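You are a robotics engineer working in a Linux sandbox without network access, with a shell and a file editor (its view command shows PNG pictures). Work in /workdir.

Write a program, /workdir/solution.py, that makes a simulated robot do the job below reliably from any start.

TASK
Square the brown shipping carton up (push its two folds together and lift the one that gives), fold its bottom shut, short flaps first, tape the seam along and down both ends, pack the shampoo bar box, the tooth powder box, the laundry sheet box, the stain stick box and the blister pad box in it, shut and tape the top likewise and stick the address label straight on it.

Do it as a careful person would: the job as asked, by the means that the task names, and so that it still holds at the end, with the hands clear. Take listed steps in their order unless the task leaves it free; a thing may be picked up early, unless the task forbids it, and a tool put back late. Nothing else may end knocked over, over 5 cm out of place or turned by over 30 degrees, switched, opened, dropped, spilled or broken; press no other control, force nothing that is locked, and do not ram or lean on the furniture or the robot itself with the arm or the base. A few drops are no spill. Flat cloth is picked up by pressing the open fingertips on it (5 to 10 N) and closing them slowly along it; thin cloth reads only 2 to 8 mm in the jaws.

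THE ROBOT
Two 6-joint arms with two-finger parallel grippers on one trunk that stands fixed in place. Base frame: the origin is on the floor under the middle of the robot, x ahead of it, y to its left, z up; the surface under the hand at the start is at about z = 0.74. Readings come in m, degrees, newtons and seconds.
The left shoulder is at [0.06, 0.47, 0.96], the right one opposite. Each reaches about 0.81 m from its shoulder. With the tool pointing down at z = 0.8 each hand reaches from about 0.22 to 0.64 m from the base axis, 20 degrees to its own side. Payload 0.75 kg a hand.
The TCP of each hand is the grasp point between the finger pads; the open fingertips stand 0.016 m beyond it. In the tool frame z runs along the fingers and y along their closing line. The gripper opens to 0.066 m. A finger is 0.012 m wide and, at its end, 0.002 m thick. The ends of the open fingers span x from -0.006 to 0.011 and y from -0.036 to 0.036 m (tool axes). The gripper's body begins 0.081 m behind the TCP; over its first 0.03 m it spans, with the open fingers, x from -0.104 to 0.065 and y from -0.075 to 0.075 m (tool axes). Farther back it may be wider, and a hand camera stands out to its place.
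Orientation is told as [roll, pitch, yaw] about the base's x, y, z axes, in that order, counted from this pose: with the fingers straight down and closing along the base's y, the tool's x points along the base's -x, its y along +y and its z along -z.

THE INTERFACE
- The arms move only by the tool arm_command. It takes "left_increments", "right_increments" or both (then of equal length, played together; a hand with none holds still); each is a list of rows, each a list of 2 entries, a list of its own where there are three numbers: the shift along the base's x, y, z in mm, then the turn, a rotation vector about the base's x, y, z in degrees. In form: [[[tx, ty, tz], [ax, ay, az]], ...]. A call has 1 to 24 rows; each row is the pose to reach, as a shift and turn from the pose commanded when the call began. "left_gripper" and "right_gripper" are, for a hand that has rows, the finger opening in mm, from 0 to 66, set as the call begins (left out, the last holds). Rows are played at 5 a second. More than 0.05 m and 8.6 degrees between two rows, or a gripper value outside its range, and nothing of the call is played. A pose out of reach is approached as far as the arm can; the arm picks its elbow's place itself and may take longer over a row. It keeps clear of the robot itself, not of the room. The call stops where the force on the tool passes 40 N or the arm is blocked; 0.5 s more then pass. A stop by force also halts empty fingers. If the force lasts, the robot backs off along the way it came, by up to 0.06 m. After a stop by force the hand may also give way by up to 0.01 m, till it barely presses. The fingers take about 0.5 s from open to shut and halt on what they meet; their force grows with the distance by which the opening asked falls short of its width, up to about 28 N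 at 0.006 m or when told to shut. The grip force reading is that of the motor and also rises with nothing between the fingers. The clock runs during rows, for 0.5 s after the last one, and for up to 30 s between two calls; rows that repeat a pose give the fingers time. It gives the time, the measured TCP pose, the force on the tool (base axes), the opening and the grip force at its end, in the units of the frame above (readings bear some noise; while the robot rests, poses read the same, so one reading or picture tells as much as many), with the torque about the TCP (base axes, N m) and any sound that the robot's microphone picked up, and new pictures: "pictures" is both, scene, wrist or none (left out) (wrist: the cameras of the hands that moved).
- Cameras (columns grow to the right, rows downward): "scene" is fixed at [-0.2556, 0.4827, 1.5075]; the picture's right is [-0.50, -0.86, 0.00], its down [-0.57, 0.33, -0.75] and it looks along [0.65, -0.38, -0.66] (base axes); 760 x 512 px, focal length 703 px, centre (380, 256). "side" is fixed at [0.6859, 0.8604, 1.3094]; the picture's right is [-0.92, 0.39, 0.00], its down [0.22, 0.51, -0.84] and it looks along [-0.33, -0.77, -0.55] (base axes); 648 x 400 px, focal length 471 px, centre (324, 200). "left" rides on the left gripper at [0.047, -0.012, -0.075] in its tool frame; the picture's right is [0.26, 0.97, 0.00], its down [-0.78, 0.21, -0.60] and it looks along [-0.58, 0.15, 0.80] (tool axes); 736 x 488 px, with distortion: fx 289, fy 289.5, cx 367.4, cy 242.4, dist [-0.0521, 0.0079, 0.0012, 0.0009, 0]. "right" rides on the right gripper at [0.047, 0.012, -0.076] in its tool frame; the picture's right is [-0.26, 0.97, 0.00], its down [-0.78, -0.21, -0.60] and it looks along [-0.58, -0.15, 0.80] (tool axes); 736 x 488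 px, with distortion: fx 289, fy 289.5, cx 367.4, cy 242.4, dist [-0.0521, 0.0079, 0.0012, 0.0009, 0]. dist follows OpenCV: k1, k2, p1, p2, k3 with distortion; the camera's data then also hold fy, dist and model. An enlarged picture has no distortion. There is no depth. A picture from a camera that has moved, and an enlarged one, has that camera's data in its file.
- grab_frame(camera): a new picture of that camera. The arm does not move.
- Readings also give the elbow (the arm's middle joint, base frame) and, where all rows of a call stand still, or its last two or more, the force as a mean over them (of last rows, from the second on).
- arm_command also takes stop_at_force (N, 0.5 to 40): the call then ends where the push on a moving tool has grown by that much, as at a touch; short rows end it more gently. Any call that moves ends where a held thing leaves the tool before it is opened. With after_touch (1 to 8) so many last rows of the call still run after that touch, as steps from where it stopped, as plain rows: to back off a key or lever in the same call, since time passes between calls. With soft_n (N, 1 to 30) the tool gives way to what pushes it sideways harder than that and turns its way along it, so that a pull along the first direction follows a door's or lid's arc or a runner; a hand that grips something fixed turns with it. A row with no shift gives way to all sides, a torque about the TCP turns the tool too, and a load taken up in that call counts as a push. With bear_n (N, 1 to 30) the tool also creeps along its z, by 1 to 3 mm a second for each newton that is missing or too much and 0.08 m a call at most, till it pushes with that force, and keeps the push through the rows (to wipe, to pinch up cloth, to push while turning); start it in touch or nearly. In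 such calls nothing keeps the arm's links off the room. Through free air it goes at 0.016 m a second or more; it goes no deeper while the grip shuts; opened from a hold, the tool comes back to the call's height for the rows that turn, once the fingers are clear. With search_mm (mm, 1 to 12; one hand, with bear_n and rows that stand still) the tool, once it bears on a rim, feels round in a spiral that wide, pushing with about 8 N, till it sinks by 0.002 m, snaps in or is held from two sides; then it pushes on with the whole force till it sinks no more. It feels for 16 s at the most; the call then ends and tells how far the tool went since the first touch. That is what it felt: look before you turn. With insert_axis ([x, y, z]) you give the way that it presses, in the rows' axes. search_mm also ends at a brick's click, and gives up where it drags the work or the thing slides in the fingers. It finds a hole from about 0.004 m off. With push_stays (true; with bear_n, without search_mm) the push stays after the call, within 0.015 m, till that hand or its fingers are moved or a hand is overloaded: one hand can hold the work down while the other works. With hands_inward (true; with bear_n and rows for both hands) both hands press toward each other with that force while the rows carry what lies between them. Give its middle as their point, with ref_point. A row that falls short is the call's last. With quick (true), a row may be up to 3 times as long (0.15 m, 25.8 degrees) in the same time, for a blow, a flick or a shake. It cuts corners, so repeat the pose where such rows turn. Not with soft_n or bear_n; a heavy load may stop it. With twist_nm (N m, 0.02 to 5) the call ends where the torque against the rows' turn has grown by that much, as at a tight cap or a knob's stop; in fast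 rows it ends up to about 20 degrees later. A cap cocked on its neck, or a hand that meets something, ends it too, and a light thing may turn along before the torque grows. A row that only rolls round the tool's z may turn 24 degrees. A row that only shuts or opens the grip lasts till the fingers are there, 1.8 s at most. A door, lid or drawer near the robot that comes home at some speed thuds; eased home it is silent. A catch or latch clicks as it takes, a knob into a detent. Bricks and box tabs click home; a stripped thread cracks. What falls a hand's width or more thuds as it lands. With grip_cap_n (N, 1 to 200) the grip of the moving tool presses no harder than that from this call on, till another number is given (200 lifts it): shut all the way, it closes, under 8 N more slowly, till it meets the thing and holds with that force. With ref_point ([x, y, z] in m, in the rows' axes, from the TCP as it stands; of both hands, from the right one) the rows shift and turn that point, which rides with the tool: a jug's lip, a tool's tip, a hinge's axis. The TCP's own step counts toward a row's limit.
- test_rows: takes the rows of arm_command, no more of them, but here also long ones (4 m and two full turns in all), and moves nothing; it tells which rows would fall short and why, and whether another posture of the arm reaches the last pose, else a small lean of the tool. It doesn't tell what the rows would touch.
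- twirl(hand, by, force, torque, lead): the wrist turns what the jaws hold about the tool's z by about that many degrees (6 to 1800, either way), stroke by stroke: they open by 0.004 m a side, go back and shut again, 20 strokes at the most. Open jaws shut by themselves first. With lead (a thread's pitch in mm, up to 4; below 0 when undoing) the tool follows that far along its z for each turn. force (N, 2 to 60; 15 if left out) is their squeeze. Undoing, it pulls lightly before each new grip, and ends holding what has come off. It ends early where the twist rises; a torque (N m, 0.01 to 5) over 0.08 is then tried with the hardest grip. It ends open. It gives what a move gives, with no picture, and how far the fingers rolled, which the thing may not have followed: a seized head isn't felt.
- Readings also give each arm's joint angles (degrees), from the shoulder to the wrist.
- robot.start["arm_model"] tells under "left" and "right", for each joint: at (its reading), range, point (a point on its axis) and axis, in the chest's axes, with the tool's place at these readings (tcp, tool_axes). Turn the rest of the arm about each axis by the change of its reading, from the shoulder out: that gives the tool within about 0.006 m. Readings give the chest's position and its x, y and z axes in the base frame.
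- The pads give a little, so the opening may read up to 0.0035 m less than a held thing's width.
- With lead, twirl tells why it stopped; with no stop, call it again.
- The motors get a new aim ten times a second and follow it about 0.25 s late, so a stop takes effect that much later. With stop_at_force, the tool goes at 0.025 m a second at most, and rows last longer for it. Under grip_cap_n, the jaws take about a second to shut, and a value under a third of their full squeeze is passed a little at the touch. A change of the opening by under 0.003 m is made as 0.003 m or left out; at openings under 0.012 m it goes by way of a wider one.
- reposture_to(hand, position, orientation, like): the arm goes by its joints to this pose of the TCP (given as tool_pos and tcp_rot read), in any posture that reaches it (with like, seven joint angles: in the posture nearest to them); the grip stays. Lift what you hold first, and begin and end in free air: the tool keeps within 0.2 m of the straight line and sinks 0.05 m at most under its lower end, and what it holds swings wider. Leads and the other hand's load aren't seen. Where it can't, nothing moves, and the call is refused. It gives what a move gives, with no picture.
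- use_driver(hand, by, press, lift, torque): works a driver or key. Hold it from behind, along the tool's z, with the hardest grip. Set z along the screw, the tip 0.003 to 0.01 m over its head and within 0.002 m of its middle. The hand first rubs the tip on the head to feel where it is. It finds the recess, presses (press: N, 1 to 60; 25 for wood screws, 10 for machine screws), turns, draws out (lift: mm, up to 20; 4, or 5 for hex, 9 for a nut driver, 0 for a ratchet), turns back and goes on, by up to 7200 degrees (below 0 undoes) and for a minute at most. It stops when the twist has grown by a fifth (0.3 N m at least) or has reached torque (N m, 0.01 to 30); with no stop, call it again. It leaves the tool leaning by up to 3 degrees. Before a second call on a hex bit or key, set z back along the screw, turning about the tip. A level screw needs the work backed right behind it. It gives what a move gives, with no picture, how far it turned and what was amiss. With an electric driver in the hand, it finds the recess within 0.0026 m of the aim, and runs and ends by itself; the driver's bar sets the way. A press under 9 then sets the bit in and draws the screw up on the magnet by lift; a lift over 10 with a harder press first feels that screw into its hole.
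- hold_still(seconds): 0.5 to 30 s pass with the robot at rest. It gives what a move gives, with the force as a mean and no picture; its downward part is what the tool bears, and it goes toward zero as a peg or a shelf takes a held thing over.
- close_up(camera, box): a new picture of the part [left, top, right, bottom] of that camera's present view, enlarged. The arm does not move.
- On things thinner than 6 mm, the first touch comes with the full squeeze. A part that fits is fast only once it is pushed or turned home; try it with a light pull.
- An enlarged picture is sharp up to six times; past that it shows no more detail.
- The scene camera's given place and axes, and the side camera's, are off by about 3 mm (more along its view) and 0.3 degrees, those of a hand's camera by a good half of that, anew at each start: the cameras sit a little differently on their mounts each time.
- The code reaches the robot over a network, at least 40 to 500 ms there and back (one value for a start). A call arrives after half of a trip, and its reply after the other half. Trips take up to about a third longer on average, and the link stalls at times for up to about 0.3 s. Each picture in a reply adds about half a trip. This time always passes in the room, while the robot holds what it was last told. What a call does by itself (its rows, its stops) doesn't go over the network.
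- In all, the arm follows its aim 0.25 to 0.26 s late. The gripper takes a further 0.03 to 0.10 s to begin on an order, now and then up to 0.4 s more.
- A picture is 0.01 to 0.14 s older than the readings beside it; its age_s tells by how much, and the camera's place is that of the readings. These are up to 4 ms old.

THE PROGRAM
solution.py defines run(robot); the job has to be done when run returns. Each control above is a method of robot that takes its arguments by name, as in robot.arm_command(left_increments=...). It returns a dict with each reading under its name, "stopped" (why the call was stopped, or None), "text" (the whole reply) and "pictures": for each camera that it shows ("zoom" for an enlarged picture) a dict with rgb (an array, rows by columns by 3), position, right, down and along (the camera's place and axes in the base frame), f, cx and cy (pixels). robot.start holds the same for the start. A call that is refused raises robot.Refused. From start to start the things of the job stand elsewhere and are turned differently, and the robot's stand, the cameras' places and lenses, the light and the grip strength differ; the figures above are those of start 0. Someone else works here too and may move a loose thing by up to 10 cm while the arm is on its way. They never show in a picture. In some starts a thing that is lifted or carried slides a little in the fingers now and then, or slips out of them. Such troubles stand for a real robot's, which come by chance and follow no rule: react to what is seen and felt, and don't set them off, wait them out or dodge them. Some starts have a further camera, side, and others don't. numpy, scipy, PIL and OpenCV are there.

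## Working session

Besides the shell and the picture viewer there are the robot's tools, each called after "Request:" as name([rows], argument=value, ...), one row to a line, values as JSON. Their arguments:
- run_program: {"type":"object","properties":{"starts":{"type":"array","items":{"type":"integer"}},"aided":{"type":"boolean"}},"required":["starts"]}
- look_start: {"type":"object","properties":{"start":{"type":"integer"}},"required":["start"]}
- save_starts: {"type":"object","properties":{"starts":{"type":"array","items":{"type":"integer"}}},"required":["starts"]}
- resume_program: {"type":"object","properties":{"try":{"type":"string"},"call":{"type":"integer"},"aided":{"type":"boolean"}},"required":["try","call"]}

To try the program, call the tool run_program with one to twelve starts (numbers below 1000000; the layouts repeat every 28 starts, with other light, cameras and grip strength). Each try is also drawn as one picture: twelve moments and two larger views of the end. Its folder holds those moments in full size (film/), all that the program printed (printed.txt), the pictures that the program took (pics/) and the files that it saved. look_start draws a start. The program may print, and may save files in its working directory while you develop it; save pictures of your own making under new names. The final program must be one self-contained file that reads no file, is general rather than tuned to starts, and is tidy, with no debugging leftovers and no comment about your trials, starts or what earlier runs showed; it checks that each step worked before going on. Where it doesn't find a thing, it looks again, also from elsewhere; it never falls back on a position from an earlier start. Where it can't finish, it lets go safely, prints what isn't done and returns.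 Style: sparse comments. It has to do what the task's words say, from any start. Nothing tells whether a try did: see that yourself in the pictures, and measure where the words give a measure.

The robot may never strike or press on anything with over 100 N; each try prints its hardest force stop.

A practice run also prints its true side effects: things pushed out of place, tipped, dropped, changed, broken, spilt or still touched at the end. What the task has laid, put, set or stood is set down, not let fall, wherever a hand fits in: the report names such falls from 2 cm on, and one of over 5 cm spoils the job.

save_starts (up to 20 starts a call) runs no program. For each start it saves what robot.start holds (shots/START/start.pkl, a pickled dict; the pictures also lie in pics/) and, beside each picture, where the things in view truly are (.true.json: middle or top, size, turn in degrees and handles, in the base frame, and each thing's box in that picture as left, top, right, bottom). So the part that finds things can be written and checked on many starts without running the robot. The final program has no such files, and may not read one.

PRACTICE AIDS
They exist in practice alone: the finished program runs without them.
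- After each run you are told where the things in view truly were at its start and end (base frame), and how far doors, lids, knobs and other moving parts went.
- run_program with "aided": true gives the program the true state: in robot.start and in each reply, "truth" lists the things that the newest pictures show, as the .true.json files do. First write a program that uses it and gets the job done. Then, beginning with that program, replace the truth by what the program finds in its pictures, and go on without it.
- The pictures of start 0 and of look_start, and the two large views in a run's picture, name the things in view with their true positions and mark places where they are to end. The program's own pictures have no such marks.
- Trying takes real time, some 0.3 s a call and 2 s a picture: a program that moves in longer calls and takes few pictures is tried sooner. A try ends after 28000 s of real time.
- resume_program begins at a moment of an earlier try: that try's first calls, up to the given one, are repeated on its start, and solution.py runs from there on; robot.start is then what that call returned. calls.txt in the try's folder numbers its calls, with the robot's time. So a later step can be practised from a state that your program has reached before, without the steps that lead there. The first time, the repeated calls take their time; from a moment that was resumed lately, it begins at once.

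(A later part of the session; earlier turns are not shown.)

View /workdir/view/m.png

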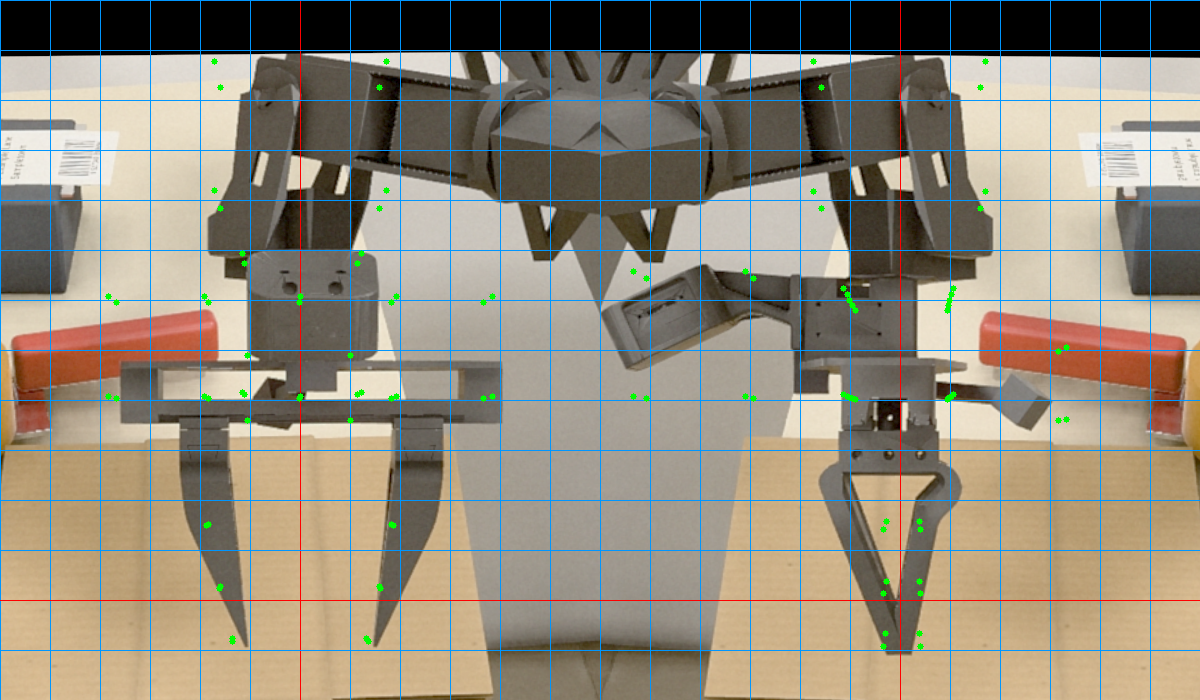

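```bash
cd /workdir; wc -l src/*.py exp/dev.py; cat src/a_base.py src/b_arm.py src/c_cam.py
```

```text
   89 src/a_base.py
  133 src/b_arm.py
   39 src/c_cam.py
  111 src/d_robot.py
   42 src/e_fit.py
   29 src/f_carton.py
   50 src/g_calib.py
   15 src/h_job.py
   85 src/i_square.py
   71 src/j_fold.py
  155 src/k_tape.py
  194 src/l_pack.py
  163 exp/dev.py
 1176 total
import numpy as np
import cv2
from scipy.optimize import least_squares, minimize
from scipy.spatial.transform import Rotation

X, Y, Z = np.eye(3)
TOOL0 = np.diag([-1.0, 1.0, -1.0])
HANDS = ("left", "right")


def vec(*a):
    return np.array(a, float)


def unit(v):
    v = np.asarray(v, float)
    return v / (np.linalg.norm(v) + 1e-12)


def norm(v):
    return float(np.linalg.norm(v))


def rot(axis, degrees):
    return from_rotvec(unit(axis) * degrees)


def rotvec(R):
    return Rotation.from_matrix(R).as_rotvec(degrees=True)


def from_rotvec(v):
    return cv2.Rodrigues(np.radians(np.array(v, float)))[0]


def wrap(a, period=360.0):
    return (a + period / 2) % period - period / 2


def heading(v):
    return float(np.degrees(np.arctan2(v[1], v[0])))


def toward(azimuth, dip=0.0):
    a, d = np.radians([azimuth, dip])
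    return vec(np.cos(a) * np.cos(d), np.sin(a) * np.cos(d), -np.sin(d))


class Pose:
    def __init__(self, p, R=None):
        self.p = np.array(p, float)
        self.R = np.eye(3) if R is None else np.array(R, float)

    def __matmul__(self, o):
        if isinstance(o, Pose):
            return Pose(self.p + self.R @ o.p, self.R @ o.R)
        return np.asarray(o, float) @ self.R.T + self.p

    def inv(self):
        return Pose(-self.R.T @ self.p, self.R.T)

    def moved(self, d):
        return Pose(self.p + d, self.R)

    def turned(self, axis, degrees, about=None):
        R = rot(axis, degrees)
        c = self.p if about is None else np.asarray(about, float)
        return Pose(c + R @ (self.p - c), R @ self.R)

    def blend(self, o, s):
        return Pose(self.p + s * (o.p - self.p), from_rotvec(s * rotvec(o.R @ self.R.T)) @ self.R)

    def gap(self, o):
        return norm(o.p - self.p), norm(rotvec(o.R @ self.R.T))


def aim(fingers, closing):
    """Tool axes with z along `fingers` and y as near to `closing` as can be."""
    z = unit(fingers)
    y = unit(np.asarray(closing, float) - z * np.dot(closing, z))
    return np.column_stack([np.cross(y, z), y, z])


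def from_rpy(rpy):
    return Rotation.from_euler("xyz", rpy, degrees=True).as_matrix() @ TOOL0


def to_rpy(R):
    return Rotation.from_matrix(R @ TOOL0).as_euler("xyz", degrees=True)
class Chain:
    """One arm's kinematics, taken from the robot's own description."""

    def __init__(self, model, chest):
        keep = [0, 1, 3, 4, 5, 6]
        self.at = np.array(model["at"])[keep]
        self.range = np.array(model["range"])[keep]
        self.point = np.array(model["point"])[keep] + chest
        self.axis = np.array([unit(a) for a in np.array(model["axis"])[keep]])
        self.tool = Pose(np.array(model["tcp"]) + chest, Rotation.from_matrix(np.array(model["tool_axes"]).T).as_matrix())
        self.shoulder, elbow, wrist = self.point[1], self.point[2], self.point[4]
        self.upper, self.fore, self.hand = norm(elbow - self.shoulder), norm(wrist - elbow), norm(self.tool.p - wrist)
        self.side = self.axis[0][2]
        self.crank = np.degrees(np.arccos((elbow - self.shoulder)[2] / self.upper))
        self.crank *= np.sign(np.dot(elbow - self.shoulder, toward(self.side * self.at[0])))
        self.crank -= self.at[1]

    def solve(self, pose, near=None):
        """Joint angles for a tool pose and their margin to the limits (degrees; below 0: out of reach)."""
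        w = pose.p - self.hand * pose.R[:, 2] - self.shoulder
        azimuth, d = heading(w), norm(w)
        c = (d * d - self.upper ** 2 - self.fore ** 2) / (2 * self.upper * self.fore)
        bend = np.degrees(np.arccos(np.clip(c, -1, 1)))
        lean = np.degrees(np.arctan2(np.hypot(w[0], w[1]), w[2]))
        lean -= np.degrees(np.arctan2(self.fore * np.sin(np.radians(bend)), self.upper + self.fore * np.cos(np.radians(bend))))
        local = (rot(Z, azimuth) @ rot(Y, lean + bend)).T @ pose.R
        b = np.degrees(np.arccos(np.clip(local[2, 2], -1, 1)))
        a = heading(local[:, 2])
        if near is not None and b < 1.5:
            a, b = self.side * near[3], b * np.cos(np.radians(a - self.side * near[3]))
        best = None
        for roll, pitch in ((a, b), (wrap(a + 180), -b)):
            spin = heading(((rot(Z, roll) @ rot(Y, pitch)).T @ local)[:, 0])
            q = vec(self.side * azimuth, lean - self.crank, bend + self.crank, self.side * roll, pitch, self.side * spin)
            if near is not None:
                q[[3, 5]] = near[[3, 5]] + wrap(q[[3, 5]] - near[[3, 5]])
            cost = -pitch if near is None else np.abs(q - near)[3:].sum()
            if best is None or cost < best[0]:
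                best = cost, q
        q = best[1]
        margin = min((q - self.range[:, 0]).min(), (self.range[:, 1] - q).min(), (self.upper + self.fore - d) * 400)
        return q, margin

    def links(self, q):
        """A point and the axis of each joint, and the tool pose."""
        p, R, points, axes = vec(0, 0, 0), np.eye(3), [], []
        for k in range(6):
            points.append(p + R @ self.point[k])
            axes.append(R @ self.axis[k])
            R = R @ rot(self.axis[k], q[k] - self.at[k])
            p = points[k] - R @ self.point[k]
        return np.array(points), np.array(axes), Pose(p, R) @ self.tool

    def forward(self, q):
        return self.links(q)[2]

    def jacobian(self, q):
        points, axes, tool = self.links(q)
        return np.vstack([np.cross(axes, tool.p - points).T, axes.T])

    def torques(self, q, loads=()):
        """Joint torques of the arm's own weight and of loads (force, place in the tool frame)."""
        points, axes, tool = self.links(q)
        forces = [(1, -7.8 * Z, (points[1] + points[2]) / 2), (2, -8.8 * Z, (points[2] + points[4]) / 2), (5, -7.8 * Z, tool @ vec(0, 0, -0.1))]
        forces += [(5, f, tool @ p) for f, p in loads]
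        return sum((np.cross(p - points, f) * axes).sum(1) * (np.arange(6) <= last) for last, f, p in forces)


class Arm:
    """Turns true tool poses into commands that make up for sag, joint friction and encoder offsets."""

    FRICTION = vec(0.15, 0.22, 0.33, 0.22, 0.18, 0.14)
    LOADED_FRICTION = vec(0, 0.08, 0.02, 0, 0, 0)
    SAG = vec(0.85, 0.15, 0.14, 0.62, 0.35, 1.0)
    FLEX = vec(0, 0.03, 0.1, 0.5, 0.1, 0)

    def __init__(self, name, start):
        self.name = name
        self.chain = Chain(start["arm_model"][name], np.array(start["chest position"], float))
        self.offset, self.drift, self.bias, self.way = np.zeros((4, 6))
        self.lens = Pose(vec(0, 0, 0))
        self.load, self.push, self.point = [], vec(0, 0, 0), vec(0, 0, 0.016)
        self.read(start)
        self.resume()

    def read(self, reply):
        self.told = Pose(reply[self.name + "_tool_pos"], from_rpy(reply[self.name + "_tcp_rot"]))
        self.q = self.chain.solve(self.told, np.delete(reply[self.name + "_joint angles"], 2))[0]
        self.width, self.force = reply[self.name + "_gripper_width"], np.array(reply[self.name + "_ft_force"], float)

    def strain(self, q):
        return self.chain.torques(q, self.load + [(-self.push, self.point)])

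    def true_joints(self, q):
        return q + self.offset + self.FLEX * self.strain(q)

    @property
    def pose(self):
        return self.chain.forward(self.true_joints(self.q))

    def let_be(self):
        """Take the place where the tool stands as its goal."""
        self.goal, self.aim = self.pose, self.q.copy()

    def resume(self):
        """Start anew from the command that holds the arm where it is."""
        self.let_be()
        self.sent = self.chain.forward(self.q - self.SAG * self.strain(self.q) - self.drift)

    def command(self, pose):
        q = self.chain.solve(pose, self.aim + self.offset)[0] - self.offset
        weight = self.strain(q)
        q -= self.FLEX * weight
        step = q - self.aim
        self.way = np.clip(self.way + step / 0.04, -1, 1)
        self.bias *= np.exp(-np.abs(step).max() / 40)
        self.goal, self.aim = pose, q
        band = self.FRICTION + self.LOADED_FRICTION * np.abs(weight)
        return self.chain.forward(q - self.SAG * weight + band * self.way - self.drift - self.bias)

    def learn(self):
        """Put what the free arm is off by down to the model."""
        off = np.clip(self.q - self.aim, -1, 1)
        self.drift, self.bias = np.clip(self.drift + 0.35 * off, -1, 1), np.clip(self.bias + 0.65 * off, -1, 1)
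        self.aim = self.q.copy()

    @property
    def tip(self):
        return self.pose @ self.point

    @property
    def lag(self):
        return self.goal.p - self.pose.p
class View:
    """A picture with its camera."""

    def __init__(self, picture):
        self.rgb = np.asarray(picture["rgb"])
        self.pose = Pose(picture["position"], np.column_stack([picture[k] for k in ("right", "down", "along")]))
        self.pose.R = Rotation.from_matrix(self.pose.R).as_matrix()
        self.f = vec(picture["f"], picture.get("fy", picture["f"]))
        self.c = vec(picture["cx"], picture["cy"])
        self.dist = np.array(picture.get("dist", np.zeros(5)), float)
        self.size = vec(self.rgb.shape[1], self.rgb.shape[0])
        self.arm = None

    def project(self, points, pose=None):
        pose = pose or self.pose
        p = (np.asarray(points, float) - pose.p) @ pose.R
        depth = np.maximum(p[..., 2], 1e-3)
        x, y = np.clip(p[..., 0] / depth, -2.2, 2.2), np.clip(p[..., 1] / depth, -2.2, 2.2)
        k1, k2, p1, p2, k3 = self.dist
        r = x * x + y * y
        g = 1 + r * (k1 + r * (k2 + r * k3))
        u = x * g + 2 * p1 * x * y + p2 * (r + 2 * x * x)
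        v = y * g + 2 * p2 * x * y + p1 * (r + 2 * y * y)
        return np.stack([u, v], -1) * self.f + self.c

    def rays(self, pixels):
        K = np.array([[self.f[0], 0, self.c[0]], [0, self.f[1], self.c[1]], [0, 0, 1]])
        n = cv2.undistortPoints(np.array(pixels, float).reshape(-1, 1, 2), K, self.dist)[:, 0]
        return np.column_stack([n, np.ones(len(n))]) @ self.pose.R.T

    def on_level(self, pixels, z):
        d = self.rays(pixels)
        return self.pose.p + d * ((z - self.pose.p[2]) / d[:, 2])[:, None]

    def sample(self, image, pixels, outside=0):
        px = np.asarray(pixels, np.float32)
        flat = px.reshape(-1, px.shape[-2], 2)
        got = cv2.remap(image, flat[..., 0], flat[..., 1], cv2.INTER_LINEAR, borderMode=cv2.BORDER_CONSTANT, borderValue=outside)
        return got.reshape(px.shape[:-1] + image.shape[2:])
```

```bash
cd /workdir; cat src/d_robot.py src/e_fit.py src/f_carton.py src/g_calib.py src/h_job.py
```

```text
class Trouble(Exception):
    """A step did not work."""


class Machine:
    """Both arms and the cameras."""

    def __init__(self, robot):
        self.robot = robot
        self.left, self.right = (Arm(name, robot.start) for name in HANDS)
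        self.arms = {"left": self.left, "right": self.right}
        self.fixed = {name: View(p) for name, p in robot.start["pictures"].items() if name in ("scene", "side")}
        self.stopped = None

    def take(self, reply):
        for arm in self.arms.values():
            arm.read(reply)
        self.stopped = reply.get("stopped") or ("out of reach" if "out of reach" in reply["text"] else None)
        return reply

    def move(self, left=None, right=None, speed=0.15, turn=37.0, grip=None, push=None, rest=0, ease=True, **options):
        """Take the hands along their poses, leg by leg in step (m/s, degrees/s). By hand: grip in mm, push in N at the end."""
        grip = dict(grip or {})
        push = {name: (self.arms[name].push, np.zeros(3) + force) for name, force in (push or {}).items()}
        paths = {name: [] for name in [*grip, *push]}
        paths.update({name: [p] if isinstance(p, Pose) else list(p) for name, p in zip(HANDS, (left, right)) if p is not None})
        legs = max(1, *map(len, paths.values()))
        for name, path in paths.items():
            path.insert(0, self.arms[name].goal)
            path += [path[-1]] * (legs + 1 - len(path))
        gaps = np.array([[path[k].gap(path[k + 1]) for k in range(legs)] for path in paths.values()])
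        marks = np.r_[0, np.cumsum((gaps / (0.2 * vec(speed, turn))).max((0, 2)) + 1e-6)]
        marks *= max([1] + [norm(b - a) / 3 / marks[-1] for a, b in push.values()])
        tail = min(0.25 * marks[-1], 0.3) if ease and marks[-1] > 0.5 else 0
        times = np.linspace(0, marks[-1] - tail, int(np.ceil(marks[-1] - tail - 1e-3)) + 1)[1:].tolist()
        times += [marks[-1]] * (rest + (tail > 0 or not times))
        places = np.interp(times, marks, np.arange(legs + 1))
        arms = [self.arms[name] for name in paths]
        rows = [[arm.sent for arm in arms]]
        for s in places:
            k = min(int(s), legs - 1)
            for name, (old, new) in push.items():
                self.arms[name].push = old + (new - old) * np.interp(s, np.arange(legs + 1), marks) / marks[-1]
            last, row = rows[-1], [arm.command(paths[arm.name][k].blend(paths[arm.name][k + 1], s - k)) for arm in arms]
            parts = int(max((a.gap(b) / vec(0.048, 8.4)).max() for a, b in zip(last, row))) + 1
            rows += [[a.blend(b, (n + 1) / parts) for a, b in zip(last, row)] for n in range(parts)]
        for first in range(1, len(rows), 24):
            call = dict(options)
            for arm, poses in zip(arms, zip(*rows[first:first + 24])):
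                call[arm.name + "_increments"] = [[(1000 * (p.p - arm.sent.p)).tolist(), rotvec(p.R @ arm.sent.R.T).tolist()] for p in poses]
                arm.sent = poses[-1]
                if arm.name in grip:
                    call[arm.name + "_gripper"] = float(grip.pop(arm.name))
            self.take(self.robot.arm_command(**call))
            if self.stopped:
                for arm in arms:
                    arm.push = vec(0, 0, 0)
                    arm.resume()
                return False
        return True

    def settle(self, *arms, within=0.0008, tries=2):
        """Bring free hands exactly to their goals."""
        for _ in range(tries):
            off = [arm for arm in arms if norm(arm.lag) > within]
            if not off:
                break
            for arm in off:
                arm.learn()
            self.move(**{arm.name: arm.goal for arm in off})

    def feel(self, *arms, way=-Z, first=0.006, reach=0.02, step=0.003):
        """Step the hands on until each is held up. Gives how far each got, or None where it met nothing."""
        start = {arm: (arm.goal, arm.tip) for arm in arms}
        got = dict.fromkeys(arms)
        for far in np.arange(first, reach + step / 2, step):
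            free = [arm for arm in arms if got[arm] is None]
            if free:
                whole = self.move(**{arm.name: start[arm][0].moved(far * way) for arm in free}, speed=0.025)
                for arm in free:
                    gone = (arm.tip - start[arm][1]) @ way
                    if far - gone > 0.0025 or not whole:
                        got[arm] = gone
        return [got[arm] for arm in arms]

    def swing(self, left=None, right=None, **options):
        """Go through free air by the joints. A goal is a pose or joint angles."""
        paths = {}
        for name, goal in zip(HANDS, (left, right)):
            if goal is not None:
                arm = self.arms[name]
                here = arm.chain.solve(arm.goal, arm.aim + arm.offset)[0]
                there = arm.chain.solve(goal)[0] if isinstance(goal, Pose) else goal
                path = [arm.chain.forward(here + s * (there - here)) for s in np.linspace(0, 1, 25)]
                paths[name] = [p.moved(max(0, min(path[0].p[2], path[-1].p[2]) - p.p[2]) * Z) for p in path[1:]]
        return self.move(**paths, **{"speed": 0.2, **options})

    def reposture(self, arm, goal):
        """Let the robot find the way to a pose or to joint angles, also through a straight wrist."""
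        q = (arm.chain.solve(goal)[0] if isinstance(goal, Pose) else goal) - arm.offset
        q -= (arm.SAG + arm.FLEX) * arm.strain(q)
        sent = arm.chain.forward(q)
        self.take(self.robot.reposture_to(hand=arm.name, position=sent.p.tolist(), orientation=to_rpy(sent.R).tolist(), like=np.insert(q, 2, 0).tolist()))
        arm.sent = sent
        arm.let_be()

    def hand_view(self, arm):
        view = View(self.robot.grab_frame(camera=arm.name)["pictures"][arm.name])
        view.arm, view.q, view.mount = arm, arm.q.copy(), arm.told.inv() @ view.pose
        view.pose = arm.pose @ view.mount @ arm.lens
        return view
def refine(residuals, x, spread, scale, rounds=3):
    """Robust Gauss-Newton fit of x, held near 0 by its spread."""
    x = np.array(x, float)
    for _ in range(rounds):
        r = residuals(x)
        J = np.column_stack([(residuals(x + 0.01 * d) - r) / 0.01 for d in np.eye(len(x))])
        step = np.zeros(len(x))
        for _ in range(5):
            w = 1 / (1 + ((r + J @ step) / scale) ** 2) / scale ** 2
            H = J.T @ (J * w[:, None]) + np.diag(spread ** -2.0)
            step = -np.linalg.solve(H, J.T @ (w * r) + x / spread ** 2)
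        x += step
    return x, np.sqrt(np.diag(np.linalg.inv(H)))


def tones(view):
    """Per pixel: log of red over blue, of red over green, and of the brightness."""
    if not hasattr(view, "tones"):
        f = np.log(cv2.GaussianBlur(view.rgb.astype(np.float32), (0, 0), 0.6) + 6)
        view.tones = np.dstack([f[..., 0] - f[..., 2], f[..., 0] - f[..., 1], f.mean(2)])
    return view.tones


def find_edges(view, camera, points, along, outward, reach, face):
    """Look across each model edge for where the colour `face` ends. Gives which were found, the pixels and normals."""
    px = view.project(points, camera)
    t = view.project(points + 1e-3 * along, camera) - px
    t /= np.linalg.norm(t, axis=1)[:, None] + 1e-9
    n = np.column_stack([t[:, 1], -t[:, 0]])
    n *= np.sign(((view.project(points + 1e-3 * outward, camera) - px) * n).sum(1))[:, None]
    s = np.arange(-reach - 3, reach + 3.1, 0.5)
    line = px[:, None] + s[None, :, None] * n[:, None]
    profile = np.mean([view.sample(tones(view), line + k * t[:, None]) for k in (-1, 0, 1)], 0)
    f = np.dstack([profile[..., 0], np.exp(profile[..., 2] - face[2])])
    inside = (np.abs(profile[:, :-6] - face) < (0.15, 0.07, 0.5)).all(2)
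    step = np.linalg.norm(f[:, 6:] - f[:, :-6], axis=2) * inside * np.exp(-0.5 * (s[3:-3] / reach) ** 2)
    k, rows = step.argmax(1), np.arange(len(px))
    fine = np.linalg.norm(f[:, 4:-2] - f[:, 2:-4], axis=2)
    w = np.maximum(fine - 0.3 * fine[rows, k][:, None], 0) * (np.abs(np.arange(step.shape[1]) - k[:, None]) <= 3)
    found = px + ((w * s[3:-3]).sum(1) / (w.sum(1) + 1e-9))[:, None] * n
    good = (step[rows, k] > 0.2) & (view.sample(tones(view), (found + 7 * n)[None])[0, :, 2] > face[2] - 0.9)
    return np.nonzero(good)[0], found[good], n[good]
TABLE = 0.74
LONG, SHORT, CARD = 0.24, 0.17, 0.0035
HALF_LONG, HALF_SHORT, FLAP = 0.051, 0.047, 0.086
HALF = 0.1366
FRONT, RIGHT, BACK, LEFT = range(4)


def sincos(degrees):
    return np.sin(np.radians(degrees)), np.cos(np.radians(degrees))


class Carton:
    """The opened carton. Its x runs along the long walls, its z toward the flaps being worked on."""

    def __init__(self, pose, corner=90.0):
        self.pose, self.corner, self.yaw = pose, corner, heading(pose.R[:, 0])

    def hinge(self, k, end=1):
        """A flap's crease: x along it, y out of the carton, z along the unfolded flap."""
        sin, cos = sincos(self.corner)
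        side = 1 if k in (RIGHT, BACK) else -1
        if k in (FRONT, BACK):
            p, out = side * SHORT / 2 * vec(cos, sin, 0) + end * HALF_LONG * Z, side * Y
        else:
            p, out = side * LONG / 2 * X + end * HALF_SHORT * Z, side * vec(sin, -cos, 0)
        return self.pose @ Pose(p, aim(end * Z, out))

    def flap(self, k, angle, end=1):
        return self.hinge(k, end) @ Pose(vec(0, 0, 0), rot(X, angle))
def flat_outline(slots):
    """Points on the rim of the flat carton's upper face, with the rim's direction and its outward side."""
    left, slot, right, gap = -LONG / 2, SHORT - LONG / 2, SHORT + LONG / 2, 0.0025
    at = lambda u, w: vec(u, w, 0.0068 + 0.0059 * min((u - left) / SHORT, 1))
    sides = [(at(left, -0.045), at(left, 0.045), -X, 5), (at(right, -0.045), at(right, 0.045), X, 5)]
    for s in (1, -1):
        near, short, long = s * 0.055, s * 0.1338, s * 0.1366
        sides += [(at(left + gap, short), at(slot - gap, short), s * Y, 8), (at(slot + gap, long), at(right - gap, long), s * Y, 14),
                  (at(left + gap, near), at(left + gap, short), -X, 5), (at(right - gap, near), at(right - gap, long), X, 5)]
        if slots:
            sides += [(at(slot - gap, near), at(slot - gap, short), X, 4), (at(slot + gap, near), at(slot + gap, long), -X, 4)]
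    rows = [(p, unit(b - a), out) for a, b, out, n in sides for p in np.linspace(a, b, n + 2)[1:-1]]
    return [np.array(column) for column in zip(*rows)]


def calibrate(views, flat):
    """Fit the joints' zero errors, the hand cameras' mounts and the flat carton's pose to pictures of the carton."""
    arms = sorted({v.arm for v in views if v.arm}, key=lambda arm: arm.name)
    spread = np.r_[8, 8, 1.5, [1.2, 0.7, 0.5, 3.5, 1.2, 3.5, 1.2, 1.2, 1.2, 0.2, 0.2, 0.2] * len(arms), [2, 2, 3, 0.2, 0.2, 0.2] * sum(not v.arm for v in views)]
    shift = lambda y: Pose(y[:3] / 1000, from_rotvec(y[3:6]))
    carton = lambda x: flat @ Pose(vec(x[0], x[1], 0) / 1000, rot(Z, x[2]))
    bent = [v.q + v.arm.FLEX * v.arm.chain.torques(v.q) if v.arm else None for v in views]

    def cameras(x):
        rest = iter(x[3 + 12 * len(arms):].reshape(-1, 6))
        for v, q in zip(views, bent):
            if v.arm:
                y = x[3 + 12 * arms.index(v.arm):]
                yield v.arm.chain.forward(q + y[:6]) @ v.mount @ shift(y[6:12])
            else:
                yield v.pose @ shift(next(rest))

    x = np.zeros(len(spread))
    for reach in (45, 30, 18, 10, 5, 3):
        points, along, outward = flat_outline(reach <= 5)
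        place, seen = carton(x), []
        for v, camera in zip(views, cameras(x)):
            inner = v.sample(tones(v), v.project(place @ (0.6 * points + 0.4 * points.mean(0)), camera)[None])[0]
            face = np.median(inner[inner[:, 2] > np.percentile(inner[:, 2], 85) - 0.5], 0)
            seen.append(find_edges(v, camera, place @ points, along @ place.R.T, outward @ place.R.T, reach, face))

        def residuals(x):
            rim = carton(x) @ points
            return np.concatenate([((v.project(rim[k], camera) - px) * n).sum(1) for v, camera, (k, px, n) in zip(views, cameras(x), seen)])

        x, doubt = refine(residuals, x, spread, max(reach / 4, 0.8), 2)
    for k, arm in enumerate(arms):
        arm.offset, arm.lens = x[3 + 12 * k:][:6], shift(x[3 + 12 * k + 6:])
        arm.let_be()
    return carton(x), np.mean(np.abs(residuals(x)) < 1.5), doubt
class Job(Machine):
    def calibrate(self, flat):
        """Look at the flat carton from several postures to learn where the hands truly are."""
        views, middle = list(self.fixed.values()), flat @ vec(SHORT / 2, 0, 0)
        for x, y, z, roll in ((0.33, 0.14, 0.96, -30), (0.27, 0.32, 0.94, -100), (0.47, 0.28, 0.94, -95), (0.52, 0.38, 0.94, 105)):
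            poses = []
            for side in (1, -1):
                p = vec(x, side * y, z)
                d = unit(middle - p)
                poses.append(Pose(p, rot(d, side * roll) @ aim(d, np.cross(Z, d)) @ rot(Y, 17)))
            self.swing(*poses, rest=1)
            for arm in self.arms.values():
                arm.learn()
                views.append(self.hand_view(arm))
        return calibrate(views, flat)
```

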